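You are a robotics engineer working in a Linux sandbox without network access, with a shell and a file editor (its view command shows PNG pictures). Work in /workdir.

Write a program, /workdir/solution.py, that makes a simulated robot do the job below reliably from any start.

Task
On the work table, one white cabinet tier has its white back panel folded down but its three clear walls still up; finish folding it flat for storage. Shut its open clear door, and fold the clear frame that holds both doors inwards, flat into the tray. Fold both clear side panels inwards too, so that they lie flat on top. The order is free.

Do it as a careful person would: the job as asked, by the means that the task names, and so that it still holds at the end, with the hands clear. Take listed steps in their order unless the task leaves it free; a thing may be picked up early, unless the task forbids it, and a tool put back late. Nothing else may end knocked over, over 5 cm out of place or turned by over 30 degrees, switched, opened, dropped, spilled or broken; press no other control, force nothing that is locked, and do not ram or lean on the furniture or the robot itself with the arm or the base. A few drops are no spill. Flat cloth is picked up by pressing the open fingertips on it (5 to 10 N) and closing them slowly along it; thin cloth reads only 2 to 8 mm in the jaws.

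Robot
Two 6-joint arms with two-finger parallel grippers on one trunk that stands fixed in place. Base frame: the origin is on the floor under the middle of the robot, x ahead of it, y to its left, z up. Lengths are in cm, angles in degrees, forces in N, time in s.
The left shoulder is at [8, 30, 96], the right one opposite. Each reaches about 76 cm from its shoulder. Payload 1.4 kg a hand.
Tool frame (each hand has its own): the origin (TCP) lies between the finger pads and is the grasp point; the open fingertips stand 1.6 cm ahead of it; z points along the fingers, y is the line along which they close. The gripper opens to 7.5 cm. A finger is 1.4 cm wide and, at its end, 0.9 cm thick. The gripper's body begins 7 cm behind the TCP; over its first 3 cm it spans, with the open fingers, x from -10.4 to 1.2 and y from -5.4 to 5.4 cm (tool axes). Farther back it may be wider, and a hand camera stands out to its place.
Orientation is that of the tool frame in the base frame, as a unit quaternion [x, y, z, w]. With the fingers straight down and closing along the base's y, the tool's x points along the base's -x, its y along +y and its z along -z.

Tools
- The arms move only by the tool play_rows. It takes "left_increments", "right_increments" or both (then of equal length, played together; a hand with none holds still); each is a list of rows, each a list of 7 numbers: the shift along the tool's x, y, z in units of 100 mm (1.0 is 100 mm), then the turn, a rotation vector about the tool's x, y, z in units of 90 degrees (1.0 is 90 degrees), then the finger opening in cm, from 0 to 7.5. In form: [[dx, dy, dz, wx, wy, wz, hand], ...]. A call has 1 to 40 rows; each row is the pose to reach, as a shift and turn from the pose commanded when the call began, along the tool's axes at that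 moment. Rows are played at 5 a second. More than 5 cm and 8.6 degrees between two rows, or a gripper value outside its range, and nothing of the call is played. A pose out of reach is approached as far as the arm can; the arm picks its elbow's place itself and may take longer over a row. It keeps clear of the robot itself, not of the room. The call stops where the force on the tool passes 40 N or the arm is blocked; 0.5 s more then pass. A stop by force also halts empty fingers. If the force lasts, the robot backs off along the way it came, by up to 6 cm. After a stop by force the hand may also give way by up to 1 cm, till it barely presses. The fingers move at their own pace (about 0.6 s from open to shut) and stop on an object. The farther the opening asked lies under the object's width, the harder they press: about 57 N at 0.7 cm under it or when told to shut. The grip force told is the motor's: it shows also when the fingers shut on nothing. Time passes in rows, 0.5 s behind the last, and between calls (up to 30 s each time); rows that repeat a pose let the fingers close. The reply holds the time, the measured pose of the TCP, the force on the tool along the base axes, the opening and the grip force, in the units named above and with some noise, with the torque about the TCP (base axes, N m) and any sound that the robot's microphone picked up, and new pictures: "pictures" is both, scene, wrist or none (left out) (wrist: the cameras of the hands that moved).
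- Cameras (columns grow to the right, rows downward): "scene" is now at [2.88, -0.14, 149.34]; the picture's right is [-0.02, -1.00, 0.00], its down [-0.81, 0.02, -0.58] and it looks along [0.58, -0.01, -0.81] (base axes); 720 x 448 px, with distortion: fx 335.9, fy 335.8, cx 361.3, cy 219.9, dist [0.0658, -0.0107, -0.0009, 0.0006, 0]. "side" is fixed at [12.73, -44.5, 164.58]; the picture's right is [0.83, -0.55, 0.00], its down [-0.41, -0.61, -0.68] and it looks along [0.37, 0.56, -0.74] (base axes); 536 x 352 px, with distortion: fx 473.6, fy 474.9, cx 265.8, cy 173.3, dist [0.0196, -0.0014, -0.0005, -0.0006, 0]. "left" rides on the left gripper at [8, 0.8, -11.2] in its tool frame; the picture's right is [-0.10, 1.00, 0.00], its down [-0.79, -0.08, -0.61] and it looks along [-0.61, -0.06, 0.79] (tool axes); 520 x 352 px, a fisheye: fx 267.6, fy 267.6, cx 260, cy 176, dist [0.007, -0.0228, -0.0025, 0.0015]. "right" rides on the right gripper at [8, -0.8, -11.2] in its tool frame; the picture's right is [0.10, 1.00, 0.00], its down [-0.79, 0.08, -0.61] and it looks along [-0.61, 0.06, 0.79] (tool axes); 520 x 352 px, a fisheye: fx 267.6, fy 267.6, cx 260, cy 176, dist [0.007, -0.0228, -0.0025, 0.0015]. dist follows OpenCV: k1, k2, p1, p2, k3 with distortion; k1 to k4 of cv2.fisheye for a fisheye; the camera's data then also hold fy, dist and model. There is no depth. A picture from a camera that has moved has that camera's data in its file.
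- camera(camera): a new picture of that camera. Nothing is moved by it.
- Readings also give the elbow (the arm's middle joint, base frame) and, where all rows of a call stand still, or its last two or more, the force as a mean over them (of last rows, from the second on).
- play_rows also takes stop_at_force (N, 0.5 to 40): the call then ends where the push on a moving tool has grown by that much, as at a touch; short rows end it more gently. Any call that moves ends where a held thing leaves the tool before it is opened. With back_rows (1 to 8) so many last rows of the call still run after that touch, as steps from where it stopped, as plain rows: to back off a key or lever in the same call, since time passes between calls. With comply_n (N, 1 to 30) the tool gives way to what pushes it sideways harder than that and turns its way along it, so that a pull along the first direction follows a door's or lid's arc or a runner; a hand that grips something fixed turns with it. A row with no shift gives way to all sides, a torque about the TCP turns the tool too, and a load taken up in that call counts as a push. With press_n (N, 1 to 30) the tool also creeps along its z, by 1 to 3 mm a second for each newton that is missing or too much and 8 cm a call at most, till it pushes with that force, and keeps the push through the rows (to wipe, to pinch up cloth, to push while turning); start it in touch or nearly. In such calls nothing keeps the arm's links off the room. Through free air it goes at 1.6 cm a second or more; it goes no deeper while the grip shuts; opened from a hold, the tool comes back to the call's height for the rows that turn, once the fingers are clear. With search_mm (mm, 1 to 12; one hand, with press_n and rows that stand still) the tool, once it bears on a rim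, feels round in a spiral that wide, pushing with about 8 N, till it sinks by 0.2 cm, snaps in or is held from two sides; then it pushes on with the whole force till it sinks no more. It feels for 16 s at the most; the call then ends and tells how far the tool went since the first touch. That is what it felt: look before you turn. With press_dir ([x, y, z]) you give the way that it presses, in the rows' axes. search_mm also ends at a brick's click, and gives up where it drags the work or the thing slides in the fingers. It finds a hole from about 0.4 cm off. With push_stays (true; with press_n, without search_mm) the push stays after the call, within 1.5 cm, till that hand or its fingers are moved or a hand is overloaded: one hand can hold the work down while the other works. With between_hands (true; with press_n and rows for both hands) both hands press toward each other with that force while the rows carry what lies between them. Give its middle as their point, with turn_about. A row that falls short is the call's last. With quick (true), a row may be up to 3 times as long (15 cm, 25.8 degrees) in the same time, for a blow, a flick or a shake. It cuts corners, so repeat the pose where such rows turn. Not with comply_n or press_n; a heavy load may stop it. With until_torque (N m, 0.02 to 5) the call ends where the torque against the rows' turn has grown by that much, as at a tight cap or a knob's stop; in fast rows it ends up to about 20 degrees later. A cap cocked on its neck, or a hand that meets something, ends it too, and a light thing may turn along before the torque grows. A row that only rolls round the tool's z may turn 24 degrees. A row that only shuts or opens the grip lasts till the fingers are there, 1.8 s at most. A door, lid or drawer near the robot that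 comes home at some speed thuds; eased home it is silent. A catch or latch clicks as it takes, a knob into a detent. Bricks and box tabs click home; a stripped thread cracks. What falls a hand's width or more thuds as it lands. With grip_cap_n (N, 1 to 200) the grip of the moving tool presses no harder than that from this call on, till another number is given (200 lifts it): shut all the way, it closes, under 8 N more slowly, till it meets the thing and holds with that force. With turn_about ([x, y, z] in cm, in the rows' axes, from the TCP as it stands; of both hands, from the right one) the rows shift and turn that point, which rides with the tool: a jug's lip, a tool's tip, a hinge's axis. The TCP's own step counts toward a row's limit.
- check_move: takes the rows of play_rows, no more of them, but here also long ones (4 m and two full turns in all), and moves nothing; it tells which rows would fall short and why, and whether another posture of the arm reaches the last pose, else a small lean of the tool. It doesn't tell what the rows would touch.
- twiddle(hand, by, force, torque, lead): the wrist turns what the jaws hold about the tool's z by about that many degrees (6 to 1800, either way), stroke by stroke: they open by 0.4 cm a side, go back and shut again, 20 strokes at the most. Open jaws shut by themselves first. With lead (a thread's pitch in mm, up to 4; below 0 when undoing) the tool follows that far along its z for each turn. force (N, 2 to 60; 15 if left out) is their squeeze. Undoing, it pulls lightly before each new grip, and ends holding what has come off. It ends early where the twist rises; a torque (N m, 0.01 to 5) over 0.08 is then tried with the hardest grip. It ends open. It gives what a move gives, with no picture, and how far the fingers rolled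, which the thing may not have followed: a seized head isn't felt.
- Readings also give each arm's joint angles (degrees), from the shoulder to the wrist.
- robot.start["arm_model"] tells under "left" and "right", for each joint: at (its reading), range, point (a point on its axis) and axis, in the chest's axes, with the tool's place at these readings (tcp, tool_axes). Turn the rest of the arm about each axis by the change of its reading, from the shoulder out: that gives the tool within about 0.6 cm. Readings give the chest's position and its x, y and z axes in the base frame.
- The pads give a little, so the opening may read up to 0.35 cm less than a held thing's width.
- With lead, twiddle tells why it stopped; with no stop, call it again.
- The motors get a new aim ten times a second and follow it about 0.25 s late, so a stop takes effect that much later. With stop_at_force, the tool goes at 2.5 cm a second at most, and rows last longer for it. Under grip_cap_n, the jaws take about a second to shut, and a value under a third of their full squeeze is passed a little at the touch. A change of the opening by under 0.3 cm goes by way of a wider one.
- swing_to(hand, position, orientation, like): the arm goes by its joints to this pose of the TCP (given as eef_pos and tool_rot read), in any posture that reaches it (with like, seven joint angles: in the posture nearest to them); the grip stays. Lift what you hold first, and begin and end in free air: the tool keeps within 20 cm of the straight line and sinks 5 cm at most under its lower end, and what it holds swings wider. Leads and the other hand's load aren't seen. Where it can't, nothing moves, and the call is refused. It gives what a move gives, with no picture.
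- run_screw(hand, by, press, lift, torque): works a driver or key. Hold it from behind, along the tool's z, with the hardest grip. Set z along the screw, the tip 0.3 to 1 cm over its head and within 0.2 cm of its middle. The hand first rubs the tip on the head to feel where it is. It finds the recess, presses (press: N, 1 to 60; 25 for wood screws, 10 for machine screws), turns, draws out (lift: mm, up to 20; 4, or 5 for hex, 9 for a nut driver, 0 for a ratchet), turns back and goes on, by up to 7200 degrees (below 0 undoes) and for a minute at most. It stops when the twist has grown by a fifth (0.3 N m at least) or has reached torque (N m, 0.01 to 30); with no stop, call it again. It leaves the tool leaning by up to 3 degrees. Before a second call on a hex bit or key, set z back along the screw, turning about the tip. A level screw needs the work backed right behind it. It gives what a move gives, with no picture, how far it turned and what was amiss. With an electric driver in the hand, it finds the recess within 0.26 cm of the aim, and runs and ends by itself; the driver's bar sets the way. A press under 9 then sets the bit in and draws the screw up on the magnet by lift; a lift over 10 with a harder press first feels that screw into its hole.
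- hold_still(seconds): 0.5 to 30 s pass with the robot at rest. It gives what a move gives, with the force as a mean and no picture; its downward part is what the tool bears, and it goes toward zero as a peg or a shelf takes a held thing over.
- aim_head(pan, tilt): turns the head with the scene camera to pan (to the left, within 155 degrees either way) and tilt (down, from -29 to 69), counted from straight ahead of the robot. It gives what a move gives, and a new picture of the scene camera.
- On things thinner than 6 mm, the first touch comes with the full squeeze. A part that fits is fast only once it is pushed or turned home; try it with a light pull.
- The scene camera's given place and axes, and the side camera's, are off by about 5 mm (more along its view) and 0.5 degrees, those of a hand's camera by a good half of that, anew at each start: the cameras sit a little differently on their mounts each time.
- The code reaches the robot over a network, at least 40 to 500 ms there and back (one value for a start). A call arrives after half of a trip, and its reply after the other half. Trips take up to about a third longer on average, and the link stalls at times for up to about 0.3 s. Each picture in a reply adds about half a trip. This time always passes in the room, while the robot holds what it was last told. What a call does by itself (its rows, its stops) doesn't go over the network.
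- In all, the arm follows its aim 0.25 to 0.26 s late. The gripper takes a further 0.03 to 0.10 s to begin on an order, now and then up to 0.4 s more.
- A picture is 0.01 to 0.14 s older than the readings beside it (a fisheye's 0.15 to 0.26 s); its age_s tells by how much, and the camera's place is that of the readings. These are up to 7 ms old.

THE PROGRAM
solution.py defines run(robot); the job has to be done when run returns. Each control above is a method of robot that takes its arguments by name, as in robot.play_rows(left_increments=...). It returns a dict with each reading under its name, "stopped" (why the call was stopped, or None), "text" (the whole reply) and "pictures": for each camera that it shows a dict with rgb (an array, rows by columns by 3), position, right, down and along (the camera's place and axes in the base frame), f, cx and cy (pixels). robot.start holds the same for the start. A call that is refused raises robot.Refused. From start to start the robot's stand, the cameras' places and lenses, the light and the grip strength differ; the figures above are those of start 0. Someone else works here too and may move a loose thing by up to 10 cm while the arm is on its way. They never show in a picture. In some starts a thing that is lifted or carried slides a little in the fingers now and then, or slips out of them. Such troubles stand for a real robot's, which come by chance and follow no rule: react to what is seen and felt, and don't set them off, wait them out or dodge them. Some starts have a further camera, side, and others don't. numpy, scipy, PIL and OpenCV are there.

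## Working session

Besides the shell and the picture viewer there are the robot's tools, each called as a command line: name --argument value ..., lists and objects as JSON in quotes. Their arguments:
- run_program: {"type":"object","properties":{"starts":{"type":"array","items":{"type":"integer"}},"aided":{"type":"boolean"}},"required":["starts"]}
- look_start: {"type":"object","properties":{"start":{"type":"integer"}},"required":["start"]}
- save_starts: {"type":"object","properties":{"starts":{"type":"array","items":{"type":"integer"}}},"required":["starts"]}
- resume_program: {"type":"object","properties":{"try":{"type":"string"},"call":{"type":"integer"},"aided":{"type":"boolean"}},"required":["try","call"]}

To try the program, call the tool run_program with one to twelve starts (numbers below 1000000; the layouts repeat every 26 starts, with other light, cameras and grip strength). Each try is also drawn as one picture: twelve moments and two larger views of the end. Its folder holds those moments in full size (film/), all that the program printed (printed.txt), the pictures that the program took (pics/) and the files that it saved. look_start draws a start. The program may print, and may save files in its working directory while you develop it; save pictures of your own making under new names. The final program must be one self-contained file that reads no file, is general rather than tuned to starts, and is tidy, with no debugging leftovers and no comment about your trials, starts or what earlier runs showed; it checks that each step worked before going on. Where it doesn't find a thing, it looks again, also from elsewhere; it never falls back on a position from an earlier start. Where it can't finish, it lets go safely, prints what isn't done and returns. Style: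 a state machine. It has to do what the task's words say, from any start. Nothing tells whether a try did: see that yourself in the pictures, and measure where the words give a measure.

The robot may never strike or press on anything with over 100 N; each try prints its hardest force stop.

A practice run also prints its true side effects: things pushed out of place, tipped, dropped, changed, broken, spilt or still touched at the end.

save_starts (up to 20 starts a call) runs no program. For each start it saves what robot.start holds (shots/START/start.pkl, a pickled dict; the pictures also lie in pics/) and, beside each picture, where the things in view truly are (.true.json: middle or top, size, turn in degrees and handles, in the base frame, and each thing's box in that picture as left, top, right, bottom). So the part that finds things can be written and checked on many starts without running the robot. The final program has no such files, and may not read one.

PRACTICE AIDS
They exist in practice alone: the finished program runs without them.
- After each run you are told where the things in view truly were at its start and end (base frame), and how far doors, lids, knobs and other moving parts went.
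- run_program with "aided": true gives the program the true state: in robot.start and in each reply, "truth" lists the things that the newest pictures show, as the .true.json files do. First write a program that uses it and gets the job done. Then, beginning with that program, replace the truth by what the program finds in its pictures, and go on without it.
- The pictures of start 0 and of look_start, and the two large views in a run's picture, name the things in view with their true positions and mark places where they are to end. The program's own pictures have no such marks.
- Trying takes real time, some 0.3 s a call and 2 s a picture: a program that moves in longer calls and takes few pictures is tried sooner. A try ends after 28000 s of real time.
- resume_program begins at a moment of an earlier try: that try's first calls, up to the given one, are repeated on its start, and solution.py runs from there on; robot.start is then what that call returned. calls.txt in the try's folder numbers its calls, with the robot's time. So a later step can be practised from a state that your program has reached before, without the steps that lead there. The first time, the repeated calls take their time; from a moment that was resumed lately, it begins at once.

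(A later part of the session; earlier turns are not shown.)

run_program --starts '[3,10]' --aided true

```text
start 3: the program ran to its end; ended at 158 s after 64 calls; force stops 0; side effects: none; picture: runs/010_start3/film.png
truly, at the start (base frame, cm): base tier left door middle [42.4, 14.6, 87.1], turned to 50.0 degrees (shut 0.0, open 150.0); base tier door frame middle [50.4, 0.0, 84.6], turned to 90.0 degrees (shut 0.0, open 90.0); base tier left side panel middle [70.5, 23.5, 87.2], turned to 90.0 degrees (shut 0.0, open 90.0); base tier right side panel middle [70.5, -23.5, 87.2], turned to 90.0 degrees (shut 0.0, open 90.0); base tier right door middle [50.4, -10.9, 87.1], turned to 0.0 degrees (shut 0.0, open 150.0); base tier left snap bead middle [70.5, 23.3, 96.7], slid to 0.0 (shut 0.0, open 0.4); base tier front snap bead middle [50.6, 0.0, 96.7], slid to 0.0 (shut 0.0, open 0.4); base tier back snap bead middle [70.7, 0.0, 76.6], slid to 0.0 (shut 0.0, open 0.4)
truly, at the end (base frame, cm): base tier left door middle [60.5, 10.2, 76.8], turned to -0.0 degrees (shut 0.0, open 150.0); base tier door frame middle [58.1, -0.7, 76.8], turned to -0.0 degrees (shut 0.0, open 90.0); base tier left side panel middle [70.2, 13.7, 77.9], turned to -0.0 degrees (shut 0.0, open 90.0); base tier right side panel middle [70.5, -14.8, 77.9], turned to -0.0 degrees (shut 0.0, open 90.0)
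truly, parts that move: base tier left door turns from 0 (shut) to 150 (open) degrees: 50 at the start, 0 to 50 on the way, -0 at the end; base tier door frame turns from 0 (shut) to 90 (open) degrees: 90 at the start, -0 to 90 on the way, -0 at the end; base tier left side panel turns from 0 (shut) to 90 (open) degrees: 90 at the start, -0 to 90 on the way, -0 at the end; base tier right side panel turns from 0 (shut) to 90 (open) degrees: 90 at the start, -0 to 90 on the way, -0 at the end; base tier right door turns from 0 (shut) to 150 (open) degrees: 0 at the start, 0 to 0 on the way, -0 at the end; base tier left snap bead slides from 0 (shut) to 4 (open) mm: 0 at the start, 0 to 0 on the way, 0 at the end; base tier front snap bead slides from 0 (shut) to 4 (open) mm: 0 at the start, 0 to 0 on the way, 0 at the end; base tier back snap bead slides from 0 (shut) to 4 (open) mm: 0 at the start, 0 to 0 on the way, 0 at the end
The tier is folded flat.

start 10: the program ran to its end; ended at 166 s after 63 calls; force stops 0; side effects: none; picture: runs/010_start10/film.png
truly, at the start (base frame, cm): base tier left door middle [37.4, 9.6, 87.1], turned to 50.0 degrees (shut 0.0, open 150.0); base tier door frame middle [45.4, -5.0, 84.6], turned to 90.0 degrees (shut 0.0, open 90.0); base tier left side panel middle [65.5, 18.5, 87.2], turned to 90.0 degrees (shut 0.0, open 90.0); base tier right side panel middle [65.5, -28.5, 87.2], turned to 90.0 degrees (shut 0.0, open 90.0); base tier right door middle [45.4, -15.9, 87.1], turned to 0.0 degrees (shut 0.0, open 150.0); base tier left snap bead middle [65.5, 18.3, 96.7], slid to 0.0 (shut 0.0, open 0.4); base tier front snap bead middle [45.6, -5.0, 96.7], slid to 0.0 (shut 0.0, open 0.4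); base tier right snap bead middle [65.5, -28.3, 96.7], slid to 0.0 (shut 0.0, open 0.4); next tier right door middle [81.2, 41.1, 76.8], turned to -0.0 degrees (shut 0.0, open 150.0); base tier back snap bead middle [65.7, -5.0, 76.6], slid to 0.0 (shut 0.0, open 0.4)
truly, at the end (base frame, cm): base tier left door middle [55.6, 5.7, 76.8], turned to -0.0 degrees (shut 0.0, open 150.0); base tier door frame middle [53.1, -5.2, 76.8], turned to -0.0 degrees (shut 0.0, open 90.0); base tier left side panel middle [65.4, 9.0, 77.9], turned to -0.0 degrees (shut 0.0, open 90.0); base tier right side panel middle [65.5, -19.4, 77.9], turned to -0.0 degrees (shut 0.0, open 90.0); base tier right door middle [55.7, -16.1, 76.8], turned to -0.0 degrees (shut 0.0, open 150.0)
truly, parts that move: base tier left door turns from 0 (shut) to 150 (open) degrees: 50 at the start, 0 to 50 on the way, -0 at the end; base tier door frame turns from 0 (shut) to 90 (open) degrees: 90 at the start, -0 to 90 on the way, -0 at the end; base tier left side panel turns from 0 (shut) to 90 (open) degrees: 90 at the start, -0 to 90 on the way, -0 at the end; base tier right side panel turns from 0 (shut) to 90 (open) degrees: 90 at the start, -0 to 90 on the way, -0 at the end; base tier right door turns from 0 (shut) to 150 (open) degrees: 0 at the start, 0 to 0 on the way, -0 at the end; base tier left snap bead slides from 0 (shut) to 4 (open) mm: 0 at the start, 0 to 0 on the way, 0 at the end; base tier front snap bead slides from 0 (shut) to 4 (open) mm: 0 at the start, 0 to 0 on the way, 0 at the end; base tier right snap bead slides from 0 (shut) to 4 (open) mm: 0 at the start, 0 to 0 on the way, 0 at the end
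The tier is folded flat.
```

```bash
cd /workdir; ls; ls runs; wc -l dev/main.py; cat dev/main.py
```

```text
dev
pics
runs
shots
solution.py
start0
summ.py
v
003_start2
004_start0
005_start1
006_start1
007_start0
007_start4
008_start2
008_start33
008_start7
009_start2
009_start33
010_start10
010_start3
758 dev/main.py
"""Folds a cabinet tier flat: the door frame with its open door first, then both side panels.

The tier is found by fitting its tray's outline to the pictures of the head and both hands. Each
panel is taken between the jaws and let down slowly, and a new look checks the result.
Lengths are in cm and angles in degrees.
"""
from collections import Counter
from contextlib import suppress
from dataclasses import dataclass, replace
from enum import Enum, auto

import cv2
import numpy as np
from scipy.optimize import least_squares
from scipy.spatial.transform import Rotation

LEFT, RIGHT = 1, -1
NAME = {LEFT: "left", RIGHT: "right"}
X, Y, Z = np.eye(3)


# ---------------------------------------------------------------- the tier

# Its frame: origin on the floor under the tray's middle, x from the doors to the back, y to the
# left. A wall lies flat at 0 and stands at 90; a door is shut at 0.
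TABLE_Z, FOLDED_DOORS_Z, RIM_Z = 75.0, 77.1, 78.8
TRAY_HALF = np.array([21.0, 24.3])
FRAME_HINGE, FRAME_HALF, FRAME_HEIGHT = np.array([-20.1, 0.0, 76.8]), 23.0, 19.9
DOOR_HINGE_Y, DOOR_WIDTH, DOOR_SPAN = 21.3, 20.9, (2.2, 18.4)
NOTCH_AT, NOTCH_RADIUS = 10.25, 1.75
SIDE_HINGE_Y, SIDE_HINGE_Z, SIDE_HALF, SIDE_HEIGHT = 23.5, 77.9, 20.0, 18.8


def turn(axes, degrees):
    return Rotation.from_euler(axes, degrees, degrees=True).as_matrix()


def turn_by(rotation_vector):
    return Rotation.from_rotvec(rotation_vector, degrees=True).as_matrix()


def turn_between(axes, other):
    """The rotation vector, in the first axes, that leads to the other axes."""
    return Rotation.from_matrix(axes.T @ other).as_rotvec(degrees=True)


def swing(start, toward, degrees):
    """The unit vector `start`, turned toward a unit vector square to it."""
    return np.cos(np.radians(degrees)) * start + np.sin(np.radians(degrees)) * toward


class Tray:
    """Where the tier stands: x, y and yaw in the base frame."""

    def __init__(self, x, y, yaw):
        self.pose = np.array([x, y, yaw], float)
        self.origin = np.array([x, y, 0.0])
        self.axes = turn("z", yaw)

    def to_base(self, points):
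        return np.asarray(points, float) @ self.axes.T + self.origin


@dataclass
class Panel:
    """A hinged rectangle in the tier's frame; `span` runs along the hinge's axis."""
    hinge: np.ndarray
    axis: np.ndarray
    span: tuple
    radial: np.ndarray
    width: float

    def point(self, along, radius):
        return self.hinge + along * self.axis + radius * self.radial

    def edges(self):
        """The three free edges, each as its two ends and its outward direction."""
        low, high = self.span
        return [(self.point(low, 1), self.point(low, self.width), -self.axis),
                (self.point(high, 1), self.point(high, self.width), self.axis),
                (self.point(low, self.width), self.point(high, self.width), self.radial)]


def frame_panel(angle):
    return Panel(FRAME_HINGE, Y, (-FRAME_HALF, FRAME_HALF), swing(X, Z, angle), FRAME_HEIGHT)


def door_panel(side, angle, frame_angle=90):
    radial = swing(-side * Y, swing(Z, -X, frame_angle), angle)
    return Panel(FRAME_HINGE + side * DOOR_HINGE_Y * Y, swing(X, Z, frame_angle), DOOR_SPAN,
                 radial, DOOR_WIDTH)


def side_panel(side, angle):
    return Panel(side * SIDE_HINGE_Y * Y + SIDE_HINGE_Z * Z, X, (-SIDE_HALF, SIDE_HALF),
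                 swing(-side * Y, Z, angle), SIDE_HEIGHT)


def tray_edges():
    """The tray's outline from in front: the front wall's foot, then the back, left and right rims."""
    x, y = TRAY_HALF
    edges = [([-x, 1 - y, TABLE_Z], [-x, y - 1, TABLE_Z], -X - Z),
             ([x, 1 - y, RIM_Z], [x, y - 1, RIM_Z], X),
             ([1 - x, y, RIM_Z], [x - 1, y, RIM_Z], Y),
             ([1 - x, -y, RIM_Z], [x - 1, -y, RIM_Z], -Y)]
    return [(np.array(start), np.array(end), outward) for start, end, outward in edges]


# ---------------------------------------------------------------- finding the tray

class View:
    """A picture, and the error of its camera's pose: a turn about `pivot`, then a shift.

    A hand's camera errs together with its hand, so its pivot is the TCP.
    """

    def __init__(self, picture, tcp=None):
        self.picture = picture
        self.place = np.asarray(picture["position"], float)
        self.axes = Rotation.from_matrix(
            np.column_stack([picture[key] for key in ("right", "down", "along")])).as_matrix()
        self.pivot = self.place if tcp is None else tcp
        self.error = np.zeros(6)
        self.likely_error = np.repeat([0.35, 0.4] if tcp is None else [3.0, 0.4], 3)
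        self.rgb = cv2.GaussianBlur(np.asarray(picture["rgb"], np.float32), (0, 0), 0.7)
        self.balance(self.rgb[::4, ::4].reshape(-1, 3), 92)

    def balance(self, colours, percentile):
        """Takes the brightest of these colours for white, and derives the picture's channels."""
        light = colours.mean(axis=1)
        white = np.median(colours[light >= np.percentile(light, percentile)], axis=0)
        rgb = self.rgb / np.maximum(white, 1)
        self.light, self.blue = rgb.mean(axis=2), rgb[..., 2].copy()
        self.warm = rgb[..., 0] - self.blue
        self.brown = self.warm / (3 * self.light + 0.1)
        black = cv2.blur(np.float32((self.light < 0.36) & (self.brown < 0.07)), (3, 3)) > 0.7
        self.gripper = cv2.dilate(np.float32(black), np.ones((5, 5)))

    def project(self, points, error=None):
        error = self.error if error is None else error
        twist = turn_by(error[:3])
        place = self.pivot + twist @ (self.place - self.pivot) + error[3:]
        x, y, z = np.moveaxis((points - place) @ (twist @ self.axes), -1, 0)
        lens = self.picture
        k = np.append(lens.get("dist", []), np.zeros(5))
        if lens.get("model") == "fisheye":
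            radius = np.hypot(x, y) + 1e-9
            t = np.arctan2(radius, z)
            scale = t * np.polyval([k[3], k[2], k[1], k[0], 1], np.minimum(t * t, 2.5)) / radius
            u, v = x * scale, y * scale
        else:
            x, y = x / np.maximum(z, 1e-3), y / np.maximum(z, 1e-3)
            r2 = np.minimum(x * x + y * y, 3.0)
            scale = np.polyval([k[4], k[1], k[0], 1], r2)
            u = x * scale + 2 * k[2] * x * y + k[3] * (r2 + 2 * x * x)
            v = y * scale + 2 * k[3] * x * y + k[2] * (r2 + 2 * y * y)
        return np.stack([lens["cx"] + lens["f"] * u, lens["cy"] + lens.get("fy", lens["f"]) * v], -1)

    def trace(self, tray, edges, spacing):
        """Points along edges of the tier, with their pixels and outward normals in the picture."""
        points, along, outward = [], [], []
        for start, end, out in edges:
            length = np.linalg.norm(end - start)
            count = int(length / spacing)
            points.append(np.linspace(start, end, count + 2)[1:-1])
            along.append(np.tile((end - start) / length, (count, 1)))
            outward.append(np.tile(out, (count, 1)))
        points, along, outward = map(np.concatenate, (points, along, outward))
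        pixels, ahead, beyond = self.project(
            tray.to_base([points, points + 0.2 * along, points + 0.2 * outward]))
        normal = (ahead - pixels)[:, ::-1] * [1, -1]
        normal /= np.linalg.norm(normal, axis=1, keepdims=True) + 1e-9
        normal[np.sum((beyond - pixels) * normal, axis=1) < 0] *= -1
        return points, pixels, normal


def sample(channel, pixels):
    """A channel's values at these pixels; NaN outside the picture."""
    grid = np.asarray(pixels, np.float32).reshape(-1, pixels.shape[-2], 2)
    values = cv2.remap(channel, grid, None, cv2.INTER_LINEAR, borderValue=np.nan)
    return values.reshape(pixels.shape[:-1])


def tray_candidates(view):
    """Rough placings of the white rectangles of the tray's size on the table, nearest first."""
    xs, ys = np.arange(10, 125, 0.5), np.arange(-90, 90, 0.5)
    plane = np.stack(np.broadcast_arrays(xs[:, None], ys[None, :], FOLDED_DOORS_Z), -1)
    pixels = view.project(plane)
    brown, light = (np.nan_to_num(sample(channel, pixels)) for channel in (view.brown, view.light))
    pale = np.float32((brown < 0.04) & (light > 0.55))
    wood = np.float32(np.clip((brown - 0.03) / 0.04, 0, 1))
    offsets = np.stack(np.meshgrid(*[np.arange(-40, 40.1, 0.5)] * 2, indexing="ij"), -1)
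    best, best_yaw = np.zeros(pale.shape), np.zeros(pale.shape)
    for yaw in range(-36, 37, 3):
        beyond = (np.abs(offsets @ turn("z", yaw)[:2, :2]) - TRAY_HALF - [1.5, 0.6]).max(axis=-1)
        inside, ring = np.float32(beyond < 0), np.float32((beyond > 0) & (beyond < 2))
        score = (cv2.filter2D(pale, -1, inside / inside.sum()) ** 3
                 * cv2.filter2D(wood, -1, ring / ring.sum()))
        best_yaw[score > best] = yaw
        best = np.maximum(best, score)
    found = []
    while best.max() > 0.2 and len(found) < 4:
        i, j = np.unravel_index(best.argmax(), best.shape)
        found.append(Tray(xs[i] - 0.5, ys[j], best_yaw[i, j]))
        best[np.hypot(xs[:, None] - xs[i], ys[None, :] - ys[j]) < 35] = 0
    return sorted(found, key=lambda tray: np.linalg.norm(tray.origin))


def outline_likeness(view, inner, outer):
    """0 to 1: white plastic at the inner pixels, and the browner table at the outer ones."""
    inside, outside = sample(view.brown, inner), sample(view.brown, outer)
    in_sight = sample(view.gripper, inner) + sample(view.gripper, outer) < 0.5
    return np.nan_to_num(np.clip((outside - inside) / 0.06, 0, 1)) * ((inside < 0.07) & in_sight)


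def align_hand_view(tray, view):
    """Sets the turn of a hand's camera that lays the tray's outline on its picture, roughly."""
    floor = np.meshgrid(np.linspace(-16, 16, 15), np.linspace(-19, 19, 15), [FOLDED_DOORS_Z])
    pixels = view.project(tray.to_base(np.stack(floor, -1).reshape(-1, 3)))
    colours = np.column_stack([sample(channel, pixels) for channel in cv2.split(view.rgb)])
    colours = colours[np.isfinite(colours[:, 0])]
    if len(colours) > 20:
        view.balance(colours, 60)
    points, pixels, normal = view.trace(tray, tray_edges(), 1.5)
    slopes = np.stack([view.project(tray.to_base(points), error) - pixels for error in np.eye(6)[:3]])
    turns = np.stack(np.meshgrid(*[np.arange(-9, 9.1, 1.0)] * 3), -1).reshape(-1, 3)
    moved = pixels + np.tensordot(turns, slopes, 1)
    score = sum(outline_likeness(view, moved - gap * normal, moved + gap * normal) for gap in (3, 7))
    view.error[:3] = turns[np.argmax(score.mean(axis=1) - 0.0008 * (turns ** 2).sum(axis=1))]


def find_outline(tray, view, edges, reach):
    """Points of these edges of the tray, where they show within `reach` pixels, and their normals."""
    points, pixels, normal = view.trace(tray, edges, 1.0)
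    offsets = np.arange(-reach, reach + 0.1, 0.25)
    out = normal[:, None]
    spots = pixels[:, None] + out * offsets[:, None]
    rise = np.nan_to_num(sample(view.warm, spots + out) - sample(view.warm, spots - out))
    alike = outline_likeness(view, spots - 2 * out, spots + 2 * out) > 0.3
    rows, pick = np.arange(len(points)), np.argmax(rise * alike, axis=1)
    good = alike[rows, pick] & (pick > 0) & (pick < len(offsets) - 1)
    return points[good], spots[rows, pick][good], normal[good]


def outline_misfit(tray, view, error, outline):
    points, spots, normal = outline
    return np.sum((view.project(tray.to_base(points), error) - spots) * normal, axis=1)


def support(tray, view, edges):
    """The share of these edges of the tray that the picture shows just where they should be."""
    misfit = outline_misfit(tray, view, view.error, find_outline(tray, view, edges, 3))
    return np.sum(np.abs(misfit) < 1.3) / len(view.trace(tray, edges, 1.0)[0])


def fit_tray(tray, views):
    """Fits the tray's placing and the cameras' errors together."""
    for reach in (8, 5, 3):
        outlines = [find_outline(tray, view, tray_edges(), reach) for view in views]

        def misfit(x):
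            parts = [0.01 * (x[:3] - tray.pose)]
            for view, error, outline in zip(views, x[3:].reshape(-1, 6), outlines):
                off = outline_misfit(Tray(*x[:3]), view, error, outline) / (0.2 * reach)
                parts += [0.6 * np.sign(off) * np.sqrt(np.log1p(off ** 2)), error / view.likely_error]
            return np.concatenate(parts)

        x = least_squares(misfit, np.concatenate([tray.pose] + [v.error for v in views]), max_nfev=30).x
        tray = Tray(*x[:3])
        for view, error in zip(views, x[3:].reshape(-1, 6)):
            view.error = error
    return tray


# ---------------------------------------------------------------- reading the clear walls

def blind_mask(tray, view):
    """Where no clear panel's edge can show: behind a gripper, and against the white tray."""
    corners = TRAY_HALF * [[1, 1], [1, -1], [-1, -1], [-1, 1]]
    ring = np.linspace(corners, np.roll(corners, 1, axis=0), 12).reshape(-1, 2)
    points = np.concatenate([np.insert(ring, 2, z, axis=1) for z in (TABLE_Z, RIM_Z)])
    hull = cv2.convexHull(view.project(tray.to_base(points)).round().astype(np.int32))
    mask = cv2.fillConvexPoly(view.gripper.copy(), hull, 1.0)
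    return cv2.polylines(mask, [hull], True, 1.0, 3)


def haze(tray, views, masks, panel):
    """The share of a clear panel's edges at which the pictures are a little paler inside than out."""
    hazy = telling = 0
    for view, mask in zip(views, masks):
        _, pixels, normal = view.trace(tray, panel.edges(), 0.3)
        across = pixels[:, None] + normal[:, None] * np.array([-2, -1, 0, 3, 4])[:, None]
        blue = sample(view.blue, across)
        inner, outer = blue[:, :3].max(axis=1), blue[:, 3:].mean(axis=1)
        dark_behind = (outer < 0.65) & (sample(mask, across).sum(axis=1) < 0.5)
        rise = (inner - outer)[dark_behind] / (1 - outer[dark_behind])
        hazy += np.sum((rise > 0.09) & (rise < 0.8))
        telling += len(rise)
    return hazy / (telling + 8)


def panels_up(tray, views, panel_at, angles, least_haze):
    """By side, the angle at which a panel of this kind shows; sides with none are left out."""
    masks = [blind_mask(tray, view) for view in views]
    found = {}
    for side in (LEFT, RIGHT):
        scores = np.array([haze(tray, views, masks, panel_at(side, angle)) for angle in angles])
        if scores.max() > least_haze:
            found[side] = np.median(angles[scores > scores.max() - 0.04])
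    return found


def open_doors(tray, views):
    return panels_up(tray, views, door_panel, np.arange(12, 151), 0.65)


def standing_sides(tray, views):
    return panels_up(tray, views, side_panel, np.arange(30, 94), 0.42)


def door_rim_darkness(tray, view, door):
    """By how many percent a shut door's notched rim is darker than its pane, where it is faintest."""
< truncated lines 346-445 >
...ast.position + share * shift, last.axes @ turn_by(share * rotation),
                              float(np.interp(share, [0, 1], [last.opening, goal.opening])))
                     for share in np.arange(1, count + 1) / count]
            last = goal
        told = ""
        for first in range(0, len(rows), 40):
            batch = rows[first:first + 40]
            self.reading = self.robot.play_rows(**self.increments(batch), **options)
            told += self.reading["text"]
            if self.reading["stopped"] or "out of reach" in self.reading["text"]:
                self.aim = self.measured()
                raise Interrupted(f"the {self.name} hand stopped: {self.reading['stopped'] or 'out of reach'}")
            self.aim = batch[-1]
        return told

    def set_jaws(self, opening, force):
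        self.follow([replace(self.pose(), opening=opening)] * 3, grip_cap_n=force)

    def check_hold(self):
        if not 0.15 < self.measured().opening < 1.2:
            raise Interrupted(f"the {self.name} hand holds no panel")

    def let_go(self):
        """Opens the jaws and draws the fingers back along themselves."""
        with suppress(Interrupted):
            self.set_jaws(OPEN, FULL_N)
        with suppress(Interrupted):
            self.follow([self.pose().moved(-6 * self.pose().axes[:, 2], step=1.0)])

    def park(self, yaw, pitch):
        """Draws the hand back to the robot, then out to its own side, where it looks at the table."""
        here = self.pose()
        if here.position[0] > PARK[0] + 7:
            near = np.array([PARK[0] + 3, here.position[1] + 3 * self.side, PARK[2]])
            with suppress(Interrupted):
                self.follow([Waypoint(near, tool_axes(pitch=45), here.opening)])
        home = Waypoint(PARK * [1, self.side, 1], tool_axes(-self.side * yaw, pitch), SHUT)
        self.follow([replace(home, opening=here.opening), home, home])


# ---------------------------------------------------------------- plans

# A plan names the parts of one hand's path, in the tier's frame. "ready" ends short of the tier.
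ABOVE_WALLS_Z = 102.0
DOOR_GRIP_HEIGHT, DOOR_GRIP_DEPTH, DOOR_PITCH = 6.0, 1.3, 38.0
FORK_OVERLAP, FORK_FLOOR_Z = 3.3, FOLDED_DOORS_Z + 0.7


def in_base(tray, plan):
    return {part: [replace(w, position=tray.to_base(w.position), axes=tray.axes @ w.axes) for w in path]
            for part, path in plan.items()}


def pace(angle):
    """Cm a row for a panel at this angle: slower as it comes home."""
    return np.interp(angle, [3, 8, 25], [0.2, 0.3, 1.5])


def above(waypoint):
    return waypoint.moved((ABOVE_WALLS_Z - waypoint.position[2]) * Z, step=3.0)


def door_grip(side, frame_angle, door_angle, heading, opening, step):
    """The jaws on a door's free edge, below its notch, turned as for a door open at `heading`.

    They pivot on the edge as the frame goes down, which keeps the wrist within its range.
    """
    edge = door_panel(side, door_angle, frame_angle).point(DOOR_GRIP_HEIGHT, DOOR_WIDTH - 0.5)
    door = door_panel(side, heading, frame_angle)
    dip = np.interp(frame_angle, [0, 20, 45, 70, 90], [-DOOR_PITCH, -28, -8, 10, 20])
    fingers = swing(-door.radial, -door.axis, dip)
    closing = side * door_panel(side, heading + 90, frame_angle).radial
    axes = np.column_stack([np.cross(closing, fingers), closing, fingers])
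    return Waypoint(edge + DOOR_GRIP_DEPTH * fingers, axes, opening, step)


def fork(side, edge, lean, pitch, opening, step):
    """The jaws loosely astride a panel's edge, which rests on the finger farther from the hinge.

    Near the tray's floor that finger draws back, so that the edge slides down to its tip.
    """
    axes = tool_axes(pitch=pitch, lean=side * lean)
    overlap = min(FORK_OVERLAP, (edge[2] - FORK_FLOOR_Z) / np.cos(np.radians(lean)))
    ahead = overlap / np.cos(np.radians(pitch)) - FINGERTIP
    return Waypoint(edge + ahead * axes[:, 2] + side * (opening / 2 - 0.2) * axes[:, 1], axes, opening, step)


def slip_out(side, last):
    """Draws the supporting finger out from under a panel's edge, and lifts the hand."""
    out = last.moved(-2.7 * side * Y, step=0.15)
    return [out, out.moved(4 * Z - X, step=2.0)]


def plan_door_lowering(side, angle, hold):
    """Take the door that is open at `angle`, hold it at `hold`, lower the frame, ease the door shut."""
    take = [door_grip(side, 90, a, heading, OPEN, 1.5) for a, heading in
            np.linspace([angle, min(angle, hold) - 12], [hold, hold - 3], 5)]
    fold = [door_grip(side, a, hold, hold, SHUT, pace(a - 3)) for a in np.linspace(87, -4, 25)]
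    shut = [fork(side, door_panel(side, a, 0).point(DOOR_GRIP_HEIGHT - 1.2, DOOR_WIDTH), 90 - hold,
                 DOOR_PITCH, np.interp(hold - a, [0, 30], [1.2, 5.0]), pace(a))
            for a in np.linspace(hold, 1, 16)]
    return {"ready": [take[0].moved(-7 * take[0].axes[:, 2], step=3.0)], "take": take, "fold": fold,
            "shut": shut[:1] * 2 + shut + slip_out(side, shut[-1])}


def plan_side_lowering(side, angle, along, pitch, lean, lowest):
    """Take the side panel that stands at `angle` by its top edge, and let it down to `lowest`."""
    def at(a, opening):
        return fork(side, side_panel(side, a).point(along, SIDE_HEIGHT), min(lean, 0.75 * (90 - a)),
                    pitch, opening, pace(a))

    astride = replace(at(angle, 0.4), opening=OPEN)
    tipped = replace(at(angle - 3, 0.4), opening=2.5)
    lower = [at(a, np.interp(a, [20, 60], [7.0, 1.6])) for a in np.linspace(angle - 4, lowest, 29)]
    return {"ready": [above(astride.moved(-5 * X))],
            "take": [astride.moved(-2 * X + 5 * Z), astride] + [tipped] * 3,
            "lower": lower[:1] * 2 + lower + slip_out(side, lower[-1])}


def fingertips_at(point, axes, step):
    return Waypoint(point - FINGERTIP * axes[:, 2], axes, SHUT, step)


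def plan_door_push(side, angle, first_pitch):
    """Push the door that is open at `angle` shut, with the fingertips near its top."""
    def at(a, step):
        spot = door_panel(side, a).point(DOOR_SPAN[1] - 3, DOOR_WIDTH - 4)
        axes = tool_axes(-25 * side, np.interp(a, [0, angle + 15], [45, first_pitch]))
        return fingertips_at(spot + 0.8 * door_panel(side, a + 90).radial, axes, step)

    push = [at(a, pace(a)) for a in np.linspace(angle + 15, 0, 16)]
    return {"ready": [above(push[0])], "push": push + [at(18, 1.5)]}


def plan_frame_push(side, pitch):
    """Tip the frame inwards with the fingertips, by its top bar."""
    def at(a, step):
        spot = frame_panel(a).point(6 * side, FRAME_HEIGHT - 2) + 0.6 * frame_panel(a + 90).radial
        return fingertips_at(spot, tool_axes(-15 * side, pitch), step)

    push = [at(104, 1.5)] + [at(a, 0.6) for a in np.linspace(100, 55, 10)]
    return {"ready": [above(push[0])], "push": push}


# ---------------------------------------------------------------- the job

class State(Enum):
    SURVEY = auto()
    LOWER_BY_DOOR = auto()
    PUSH_DOOR = auto()
    TIP_FRAME = auto()
    LOWER_LEFT = auto()
    LOWER_RIGHT = auto()
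    LET_GO = auto()
    GIVE_UP = auto()
    DONE = auto()


@dataclass
class Walls:
    """The open doors and standing side panels with their angles, by side, and how the frame lies."""
    open_doors: dict
    standing_sides: dict
    frame_folded: bool


# The head's pan and tilt, then the yaw and pitch of the parked hands.
VANTAGES = [(0, 52, 38, 25), (0, 43, 30, 35), (22, 50, 45, 30), (-22, 50, 25, 25)]
# Where along a side panel to take it, the hand's pitch and lean, and how far down it goes along.
SIDE_STANCES = [(-15, 40, 36, 0), (-16, 48, 34, 0), (-16, 50, 28, 0), (-17, 55, 20, 55)]
MAX_TRIES, MAX_SURVEYS = 3, 20


class Folding:
    """The state machine. Every step leads back to SURVEY, which finds out what is left to do."""

    def __init__(self, robot):
        self.robot = robot
        self.hands = {side: Hand(robot, side) for side in (LEFT, RIGHT)}
        self.busy_hand = self.tray = self.head_view = self.walls = None
        self.door_clicked_home = False
        self.tries = Counter()

    def run(self):
        steps = {State.SURVEY: self.survey,
                 State.LOWER_BY_DOOR: self.lower_by_door,
                 State.PUSH_DOOR: self.push_door,
                 State.TIP_FRAME: self.tip_frame,
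                 State.LOWER_LEFT: lambda: self.lower_side(LEFT),
                 State.LOWER_RIGHT: lambda: self.lower_side(RIGHT),
                 State.LET_GO: self.let_go,
                 State.GIVE_UP: self.give_up}
        state = State.SURVEY
        while state is not State.DONE:
            self.tries[state] += 1
            try:
                state = steps[state]()
            except (Interrupted, self.robot.Refused) as trouble:
                print(f"{state.name}: {trouble}")
                state = State.LET_GO if self.tries[State.SURVEY] < MAX_SURVEYS else State.GIVE_UP

    def survey(self):
        self.walls = None
        for pan, tilt, yaw, pitch in VANTAGES:
            self.robot.aim_head(pan=pan, tilt=tilt)
            for hand in self.hands.values():
                hand.park(yaw, pitch)
            self.busy_hand = None
            self.robot.hold_still(seconds=0.5)
            if self.look():
                return self.next_step()
        return State.GIVE_UP

    def head_picture(self):
        return self.robot.camera(camera="scene")["pictures"]["scene"]

    def find_tier(self):
        """At first the tier is the tray with side panels up; later, the one near its last place."""
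        picture = self.head_picture()
        for rough in tray_candidates(View(picture)):
            view = View(picture)
            tray = fit_tray(rough, [view])
            if support(tray, view, tray_edges()) < 0.6:
                continue
            if np.linalg.norm(tray.origin - self.tray.origin) < 25 if self.tray else standing_sides(tray, [view]):
                return tray, view
        return None, None

    def look(self):
        """Locates the tier, corrects the hands' poses by it and reads its walls. False if unseen."""
        tray, head_view = self.find_tier()
        if tray is None:
            return False
        hand_views = {hand: hand.look() for hand in self.hands.values()}
        for view in hand_views.values():
            align_hand_view(tray, view)
        self.tray, self.head_view = fit_tray(tray, [head_view, *hand_views.values()]), head_view
        views = [head_view]
        for hand, view in hand_views.items():
            if support(self.tray, view, tray_edges()) > 0.5:
                hand.calibrate(view)
                views.append(view)
        seen_folded = doors_lie_shut(self.tray, head_view)
        doors = {} if seen_folded else open_doors(self.tray, views)
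        self.walls = Walls(doors, standing_sides(self.tray, views),
                           seen_folded or (self.door_clicked_home and not doors))
        return True

    def next_step(self):
        """The frame goes down before the side panels, which lie on top of it."""
        if len(self.walls.open_doors) == 1:
            choices = [State.LOWER_BY_DOOR, State.PUSH_DOOR]
        elif self.walls.open_doors:
            choices = [State.PUSH_DOOR]
        elif not self.walls.frame_folded:
            choices = [State.TIP_FRAME]
        elif self.walls.standing_sides:
            choices = [State.LOWER_LEFT if side == LEFT else State.LOWER_RIGHT
                       for side in self.walls.standing_sides]
        else:
            print("The tier is folded flat.")
            return State.DONE
        return next((state for state in choices if self.tries[state] < MAX_TRIES), State.GIVE_UP)

    def begin(self, side, plans):
        """Takes the first plan within this hand's reach, gets ready, and checks the tier's place."""
        hand = self.hands[side]
        plans = (in_base(self.tray, plan) for plan in plans)
        plan = next((plan for plan in plans if hand.reaches(sum(plan.values(), []))), None)
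        if plan is None:
            raise Interrupted(f"it is out of the {hand.name} hand's reach")
        self.busy_hand = hand
        hand.follow(plan["ready"])
        view = View(self.head_picture())
        view.error = self.head_view.error
        front, back, left, right = (support(self.tray, view, [edge]) for edge in tray_edges())
        if max(front, back) < 0.5 or max(left, right) < 0.5:
            raise Interrupted("the tier has been moved")
        return hand, plan

    def lower_by_door(self):
        """Lets the frame down with its open door for a handle, then eases the door shut."""
        (side, angle), = self.walls.open_doors.items()
        hand, plan = self.begin(-side, (plan_door_lowering(side, angle, hold) for hold in (47, 40, 33)))
        hand.follow(plan["take"], stop_at_force=GUARD_N)
        hand.set_jaws(SHUT, PINCH_N)
        hand.check_hold()
        hand.follow(plan["fold"])
        hand.check_hold()
        self.door_clicked_home = "click" in hand.follow(plan["shut"], grip_cap_n=FULL_N)
        return State.SURVEY

    def push_door(self):
        side, angle = next(iter(self.walls.open_doors.items()))
        hand, plan = self.begin(side, (plan_door_push(side, angle, pitch) for pitch in (30, 10, -5)))
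        hand.follow(plan["push"], stop_at_force=GUARD_N)
        return State.SURVEY

    def tip_frame(self):
        side = LEFT if self.tray.origin[1] >= 0 else RIGHT
        hand, plan = self.begin(side, (plan_frame_push(side, pitch) for pitch in (45, 60, 25)))
        hand.follow(plan["push"], stop_at_force=GUARD_N)
        return State.SURVEY

    def lower_side(self, side):
        """Feels for a side panel between the jaws, then lets it slide down the inner finger."""
        angle = min(self.walls.standing_sides[side], 90)
        hand, plan = self.begin(side, (plan_side_lowering(side, angle, *stance) for stance in SIDE_STANCES))
        hand.follow(plan["take"], stop_at_force=GUARD_N)
        hand.set_jaws(SHUT, PINCH_N)
        hand.check_hold()
        hand.follow(plan["lower"], grip_cap_n=FULL_N)
        return State.SURVEY

    def let_go(self):
        hand, self.busy_hand = self.busy_hand, None
        if hand:
            hand.let_go()
        return State.SURVEY

    def give_up(self):
        with suppress(Interrupted, self.robot.Refused):
            self.let_go()
            for hand in self.hands.values():
                hand.park(*VANTAGES[0][2:])
        if self.walls is None:
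            undone = ["the tier is not in sight, so its folding is unconfirmed"]
        else:
            undone = [f"the {NAME[side]} door is open" for side in self.walls.open_doors]
            undone += [] if self.walls.frame_folded else ["the frame isn't flat with its doors shut"]
            undone += [f"the {NAME[side]} side panel stands" for side in self.walls.standing_sides]
        print(f"Not done: {'; '.join(undone)}.")
        return State.DONE


def run(robot):
    Folding(robot).run()
```

```bash
cd /workdir; cat dev/dbg.py; cat dev/e7.py; cat dev/pr.py
```

```text
import pickle
np.set_printoptions(precision=2, suppress=True, linewidth=170)
VERBOSE = True
import builtins
def dprint(*a):
    with open('dev.txt','a') as f: builtins.print(*a,file=f)
class Spy:
    def __init__(s, robot):
        s.r = robot; s.start = robot.start; s.Refused = robot.Refused; s.truth = robot.start.get('truth'); s.n = 0; s.job = None
    def __getattr__(s, name):
        f = getattr(s.r, name)
        def call(**k):
            if name == 'play_rows' and s.truth and s.job and s.job.busy_hand and getattr(s, 'peek', False): k['pictures'] = 'scene'
            r = f(**k); s.n += 1
            if r.get('truth'): s.truth = r['truth']
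            if name == 'play_rows' and VERBOSE:
                h = 'left' if 'left_increments' in k else 'right'
                extra = [l for l in r['text'].split('\n') if not l.startswith(('left_', 'right_', 'left joints', 'right joints', 'chest', 'head pan', 'time'))]
                a = s.job.hands[1 if h == 'left' else -1].aim; cmd = a.position + a.axes @ np.array(k[h + '_increments'][-1][:3]) * 10
                if s.job.busy_hand or extra: dprint('  #%d' % s.n, h[0], len(k[h + '_increments']), 't', r['time'], r[h + '_eef_pos'], 'lag', np.round(r[h + '_eef_pos'] - cmd, 1), 'F', r[h + '_force'], 'op', r[h + '_opening'], extra or '', s.show() if r.get('pictures') else '')
            return r
        return call
    def things(s): return {t['name'].replace('base tier', '').strip(): t for t in (s.truth or []) if t['name'].startswith('base')}
    def show(s):
        T = s.things()
        return ' '.join(f"{a}={T[n]['now']}" for a, n in zip(['LD', 'RD', 'FR', 'LS', 'RS'], ['left door', 'right door', 'door frame', 'left side panel', 'right side panel']) if n in T) + (' piv %s' % T['door frame']['pivot'][:2] if 'door frame' in T else '')

LOG = []
_fit = fit_tray
def fit_tray(t, views):
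    global LAST; LAST = views
    return _fit(t, views)
class Dev(Folding):
    def look(self):
        ok = super().look()
        if not ok: dprint('look failed'); return ok
        w = self.walls; T = self.robot.things(); V = LAST
        dprint('survey', self.tray.pose, 'sup', np.array([support(self.tray, v, tray_edges()) for v in V]), {k: round(float(a), 1) for k, a in w.open_doors.items()}, {k: round(float(a), 1) for k, a in w.standing_sides.items()}, bool(w.frame_folded), bool(doors_lie_shut(self.tray, V[0])), '|', self.robot.show())
        LOG.append(({n: t.get('now') for n, t in T.items()}, T['door frame']['pivot'] if 'door frame' in T else None, [({k: x for k, x in v.picture.items() if k != 'truth'}, v.pivot if i else None) for i, v in enumerate(V)]))
        pickle.dump(LOG, open('log.pkl', 'wb'))
        return ok
    def next_step(self):
        s = super().next_step(); dprint('->', s.name); return s
def run(robot):
    robot=Spy(robot); job=Dev(robot); robot.job=job
    job.tries[State.LOWER_BY_DOOR]=3
    robot.peek=True
    job.run()
import sys,re
for r in sys.argv[1:]:
    print('==',r); out=[]
    for l in open(f'runs/{r}/dev.txt'):
        l=l.rstrip()
        if l.startswith('     '):
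            m=dict(re.findall(r'(\w\w)=(\S+)',l)); out[-1]+='  >> '+' '.join(f'{k}={v}' for k,v in m.items() if abs(float(v))<89)+l[l.find(' piv'):]
        else: out.append(l)
    for l in out:
        if '>>' in l or l.startswith('survey') or 'heard' in l: print(re.sub(r'(LD|RD)=-?0.0 ','',l).replace(', ',' '))
```

```bash
cd /workdir; sed -n 340,450p dev/main.py; cat runs/010_start3/dev.txt | cut -c1-260; cat runs/010_start3/printed.txt
```

```text
def doors_lie_shut(tray, view):
    """Whether both doors show shut in a flat frame, and more clearly than either in a standing one."""
    lying, upright = ([door_rim_darkness(tray, view, door_panel(side, 0, frame_angle))
                       for side in (LEFT, RIGHT)] for frame_angle in (0, 90))
    return min(lying) > max(1.2, *upright)


# ---------------------------------------------------------------- the arms

FINGERTIP = 1.6
OPEN, SHUT = 7.5, 0.0
PINCH_N, FULL_N, GUARD_N = 10, 200, 30
PARK = np.array([29.0, 33.0, 100.0])


class Interrupted(Exception):
    """A step can't go on as it was planned."""


@dataclass
class Waypoint:
    """A pose of the TCP and an opening; `step` is the cm a row on the way there."""
    position: np.ndarray
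    axes: np.ndarray
    opening: float
    step: float = 3.0

    def moved(self, shift, **changes):
        return replace(self, position=self.position + shift, **changes)


def tool_axes(yaw=0.0, pitch=0.0, lean=0.0):
    """Fingers down and closing along y, then pitched ahead, leaned toward +y and yawed."""
    return turn("ZXY", [yaw, lean, -pitch]) @ np.diag([-1.0, 1.0, -1.0])


class Hand:
    """One arm. It tracks its commanded pose, `aim`, and how the true pose differs from that."""

    def __init__(self, robot, side):
        self.robot, self.side, self.name = robot, side, NAME[side]
        self.shift, self.twist = np.zeros(3), np.eye(3)
        self.reading = robot.start
        self.aim = self.measured()

    def measured(self):
        return Waypoint(np.array(self.reading[f"{self.name}_eef_pos"], float),
                        Rotation.from_quat(self.reading[f"{self.name}_tool_rot"]).as_matrix(),
                        float(np.clip(self.reading[f"{self.name}_opening"], SHUT, OPEN)))

    def pose(self):
        return self.aim.moved(self.shift, axes=self.twist @ self.aim.axes, step=3.0)

    def look(self):
        picture = self.robot.camera(camera=self.name)["pictures"][self.name]
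        return View(picture, self.measured().position)

    def calibrate(self, view):
        read = self.measured()
        self.shift = read.position + view.error[3:] - self.aim.position
        self.twist = turn_by(view.error[:3]) @ read.axes @ self.aim.axes.T

    def commands(self, path):
        return [w.moved(-self.shift, axes=self.twist.T @ w.axes) for w in path]

    def increments(self, commands):
        rows = [[*(w.position - self.aim.position) @ self.aim.axes / 10,
                 *turn_between(self.aim.axes, w.axes) / 90, w.opening] for w in commands]
        return {f"{self.name}_increments": np.array(rows).tolist()}

    def reaches(self, path):
        picks = np.unique(np.linspace(0, len(path) - 1, 40).round().astype(int))
        reply = self.robot.check_move(**self.increments(self.commands([path[i] for i in picks])))
        return "fall short" not in reply["text"]

    def follow(self, path, **options):
        """Moves through these waypoints, and returns all that the robot told on the way."""
        rows, last = [], self.aim
        for goal in self.commands(path):
            shift, rotation = goal.position - last.position, turn_between(last.axes, goal.axes)
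            count = int(np.ceil(max(1, np.linalg.norm(shift) / goal.step, np.linalg.norm(rotation) / 7)))
            rows += [Waypoint(last.position + share * shift, last.axes @ turn_by(share * rotation),
                              float(np.interp(share, [0, 1], [last.opening, goal.opening])))
                     for share in np.arange(1, count + 1) / count]
            last = goal
        told = ""
        for first in range(0, len(rows), 40):
            batch = rows[first:first + 40]
            self.reading = self.robot.play_rows(**self.increments(batch), **options)
            told += self.reading["text"]
            if self.reading["stopped"] or "out of reach" in self.reading["text"]:
                self.aim = self.measured()
                raise Interrupted(f"the {self.name} hand stopped: {self.reading['stopped'] or 'out of reach'}")
            self.aim = batch[-1]
        return told

    def set_jaws(self, opening, force):
        self.follow([replace(self.pose(), opening=opening)] * 3, grip_cap_n=force)

    def check_hold(self):
        if not 0.15 < self.measured().opening < 1.2:
            raise Interrupted(f"the {self.name} hand holds no panel")

    def let_go(self):
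        """Opens the jaws and draws the fingers back along themselves."""
        with suppress(Interrupted):
            self.set_jaws(OPEN, FULL_N)
        with suppress(Interrupted):
            self.follow([self.pose().moved(-6 * self.pose().axes[:, 2], step=1.0)])

survey [70.71 -0.11 -0.04] sup [0.98 0.72 0.73] {1: 50.5} {1: 90.5, -1: 89.5} False False | LD=50.0 RD=0.0 FR=90.0 LS=90.0 RS=90.0 piv [50.4, 0.0]
-> PUSH_DOOR
  #11 l 7 t 20.8 [34.13, 15.37, 101.87] lag [-0.1  0.1 -0.3] F [-2.4, 1.7, -2.9] op 0.0  LD=50.0 RD=0.0 FR=90.0 LS=90.0 RS=90.0 piv [50.4, 0.0]
  #13 l 40 t 36.4 [45.23, 5.37, 93.29] lag [ 0.2 -0.2 -0.3] F [3.1, -1.6, 1.0] op 0.0 ['heard: click'] LD=0.0 RD=0.0 FR=90.0 LS=90.0 RS=90.0 piv [50.4, 0.0]
  #14 l 1 t 37.7 [44.07, 5.67, 93.36] lag [ 0.3 -0.1 -0.2] F [3.5, -1.9, 0.8] op 0.0  LD=0.0 RD=0.0 FR=90.0 LS=90.0 RS=90.0 piv [50.4, 0.0]
  #16 l 5 t 40.9 [32.29, 8.78, 99.82] lag [ 0.2 -0.  -0.4] F [1.1, -0.2, -1.7] op 0.0  LD=0.0 RD=0.0 FR=90.0 LS=90.0 RS=90.0 piv [50.4, 0.0]
  #17 l 11 t 43.9 [29.06, 33.0, 100.16] lag [-0.  0. -0.] F [-1.8, -0.3, -2.3] op 0.0  LD=0.0 RD=0.0 FR=90.0 LS=90.0 RS=90.0 piv [50.4, 0.0]
  #18 r 3 t 45.3 [29.13, -32.99, 99.91] lag [-0.2  0.1 -0.4] F [0.7, -0.7, -2.0] op 0.0  LD=0.0 RD=0.0 FR=90.0 LS=90.0 RS=90.0 piv [50.4, 0.0]
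survey [70.63 -1.13 -0.05] sup [0.99 0.74 0.69] {} {1: 90.0, -1: 88.5} False False | LD=0.0 RD=0.0 FR=90.0 LS=90.0 RS=90.0 piv [50.4, 0.0]
-> TIP_FRAME
  #24 r 10 t 54.2 [44.71, -9.07, 102.91] lag [-0.2 -0.2 -0. ] F [-6.2, -4.8, -3.5] op 0.0  LD=0.0 RD=0.0 FR=90.0 LS=90.0 RS=90.0 piv [50.4, 0.0]
  #26 r 35 t 64.4 [59.48, -8.7, 94.42] lag [-0.1  0.2  0.6] F [-9.2, -3.7, -1.3] op 0.0 ['heard: thud'] LD=-0.0 RD=-0.0 FR=-0.0 LS=90.0 RS=90.0 piv [50.4, 0.0]
  #28 l 3 t 67.1 [29.04, 33.98, 100.11] lag [ 0.  -0.1 -0.1] F [-1.9, -1.6, -1.8] op 0.0  LD=-0.0 RD=-0.0 FR=-0.0 LS=90.0 RS=90.0 piv [50.4, 0.0]
  #29 r 10 t 69.9 [32.65, -11.65, 100.97] lag [0.2 0.3 0.1] F [1.1, -1.7, -0.9] op 0.0  LD=-0.0 RD=-0.0 FR=-0.0 LS=90.0 RS=90.0 piv [50.4, 0.0]
  #30 r 10 t 72.8 [29.34, -34.58, 100.69] lag [-0.1 -0.1 -0.2] F [-2.7, 1.4, -1.8] op 0.0  LD=-0.0 FR=-0.0 LS=90.0 RS=90.0 piv [50.4, 0.0]
survey [70.63 -1.22 -0.11] sup [0.99 0.74 0.71] {} {1: 90.5, -1: 88.5} True True | LD=-0.0 FR=-0.0 LS=90.0 RS=90.0 piv [50.4, 0.0]
-> LOWER_LEFT
  #36 l 9 t 79.9 [52.33, 23.64, 102.1] lag [-0.1  0.  -0.1] F [-5.0, 1.1, -2.7] op 7.5  LD=-0.0 RD=-0.0 FR=-0.0 LS=90.0 RS=90.0 piv [50.4, 0.0]
  #38 l 10 t 85.5 [57.14, 22.88, 94.98] lag [-0.3  0.2  0.2] F [-4.2, 2.2, -1.4] op 2.49  LD=-0.0 RD=-0.0 FR=-0.0 LS=90.0 RS=90.0 piv [50.4, 0.0]
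  #39 l 3 t 87.9 [57.28, 22.78, 94.97] lag [-0.1  0.1  0.2] F [-0.7, 0.3, 0.8] op 0.58  LD=-0.0 RD=-0.0 FR=-0.0 LS=88.1 RS=90.0 piv [50.4, 0.0]
  #40 l 40 t 96.7 [56.67, 7.72, 81.14] lag [ 0.4 -0.2  0.3] F [-0.2, 1.1, 0.4] op 7.03  LD=-0.0 RD=-0.0 FR=-0.0 LS=6.2 RS=90.0 piv [50.4, 0.0]
  #41 l 32 t 104.0 [53.78, 4.19, 84.08] lag [ 0.1  0.1 -0.8] F [4.5, -3.1, -1.0] op 7.03  LD=-0.0 RD=-0.0 FR=-0.0 LS=-0.0 RS=90.0 piv [50.4, 0.0]
  #43 l 9 t 107.9 [32.15, 7.08, 100.16] lag [ 0.1 -0.   0. ] F [2.1, -0.2, -0.2] op 7.03  LD=-0.0 RD=-0.0 FR=-0.0 LS=-0.0 RS=90.0 piv [50.4, 0.0]
  #44 l 12 t 111.9 [28.96, 34.41, 99.91] lag [-0.1  0.1 -0.2] F [-1.7, -0.1, -2.1] op 0.0  LD=-0.0 FR=-0.0 LS=-0.0 RS=90.0 piv [50.4, 0.0]
  #45 r 3 t 113.3 [29.25, -34.59, 100.48] lag [-0.  -0.1 -0.2] F [-2.7, 1.7, -2.3] op 0.0  LD=-0.0 FR=-0.0 LS=-0.0 RS=90.0 piv [50.4, 0.0]
survey [70.61 -1.27 -0.11] sup [1.   0.74 0.7 ] {} {-1: 88.5} True True | LD=-0.0 FR=-0.0 LS=-0.0 RS=90.0 piv [50.4, 0.0]
-> LOWER_RIGHT
  #51 r 9 t 121.3 [52.12, -25.79, 102.82] lag [-0.4  0.1  0.1] F [-2.4, -0.8, -0.8] op 7.49  LD=-0.0 RD=-0.0 FR=-0.0 LS=-0.0 RS=90.0 piv [50.4, 0.0]
  #53 r 10 t 127.0 [57.49, -24.65, 96.01] lag [-0.   0.3  0.7] F [-3.5, -0.6, -0.5] op 2.57  LD=-0.0 RD=-0.0 FR=-0.0 LS=-0.0 RS=90.0 piv [50.3, -0.4]
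  #54 r 3 t 130.0 [57.49, -24.23, 95.94] lag [-0.   0.7  0.6] F [-4.8, 0.4, 0.0] op 0.58  LD=-0.0 RD=-0.0 FR=-0.0 LS=-0.0 RS=90.0 piv [50.3, -0.7]
  #55 r 40 t 138.8 [56.79, -10.23, 81.9] lag [0.4 0.4 0.4] F [2.4, 1.4, -0.9] op 6.93  LD=-0.0 RD=-0.0 FR=-0.0 LS=-0.0 RS=14.9 piv [50.3, -0.8]
  #56 r 32 t 146.1 [53.96, -6.71, 84.78] lag [ 0.1  0.1 -0.7] F [5.4, 3.7, -2.0] op 6.93 ['heard: thud'] LD=-0.0 RD=-0.0 FR=-0.0 LS=-0.0 RS=-0.0 piv [50.3, -0.8]
  #58 l 3 t 148.8 [29.05, 34.25, 100.17] lag [ 0.   0.2 -0.1] F [-0.7, -0.3, -1.6] op 0.0  LD=-0.0 RD=-0.0 FR=-0.0 LS=-0.0 RS=-0.0 piv [50.3, -0.8]
  #59 r 9 t 151.4 [32.31, -10.09, 100.97] lag [ 0.1 -0.2  0.2] F [2.3, 1.0, 0.4] op 6.93  LD=-0.0 RD=-0.0 FR=-0.0 LS=-0.0 RS=-0.0 piv [50.3, -0.8]
  #60 r 11 t 155.2 [29.0, -34.7, 100.29] lag [-0.2 -0.1 -0.5] F [-1.1, 1.0, -1.8] op 0.02  LD=-0.0 FR=-0.0 LS=-0.0 RS=-0.0 piv [50.3, -0.8]
survey [70.62 -0.64  0.5 ] sup [1.   0.74 0.74] {} {} True True | LD=-0.0 FR=-0.0 LS=-0.0 RS=-0.0 piv [50.3, -0.8]
-> DONE
The tier is folded flat.
```

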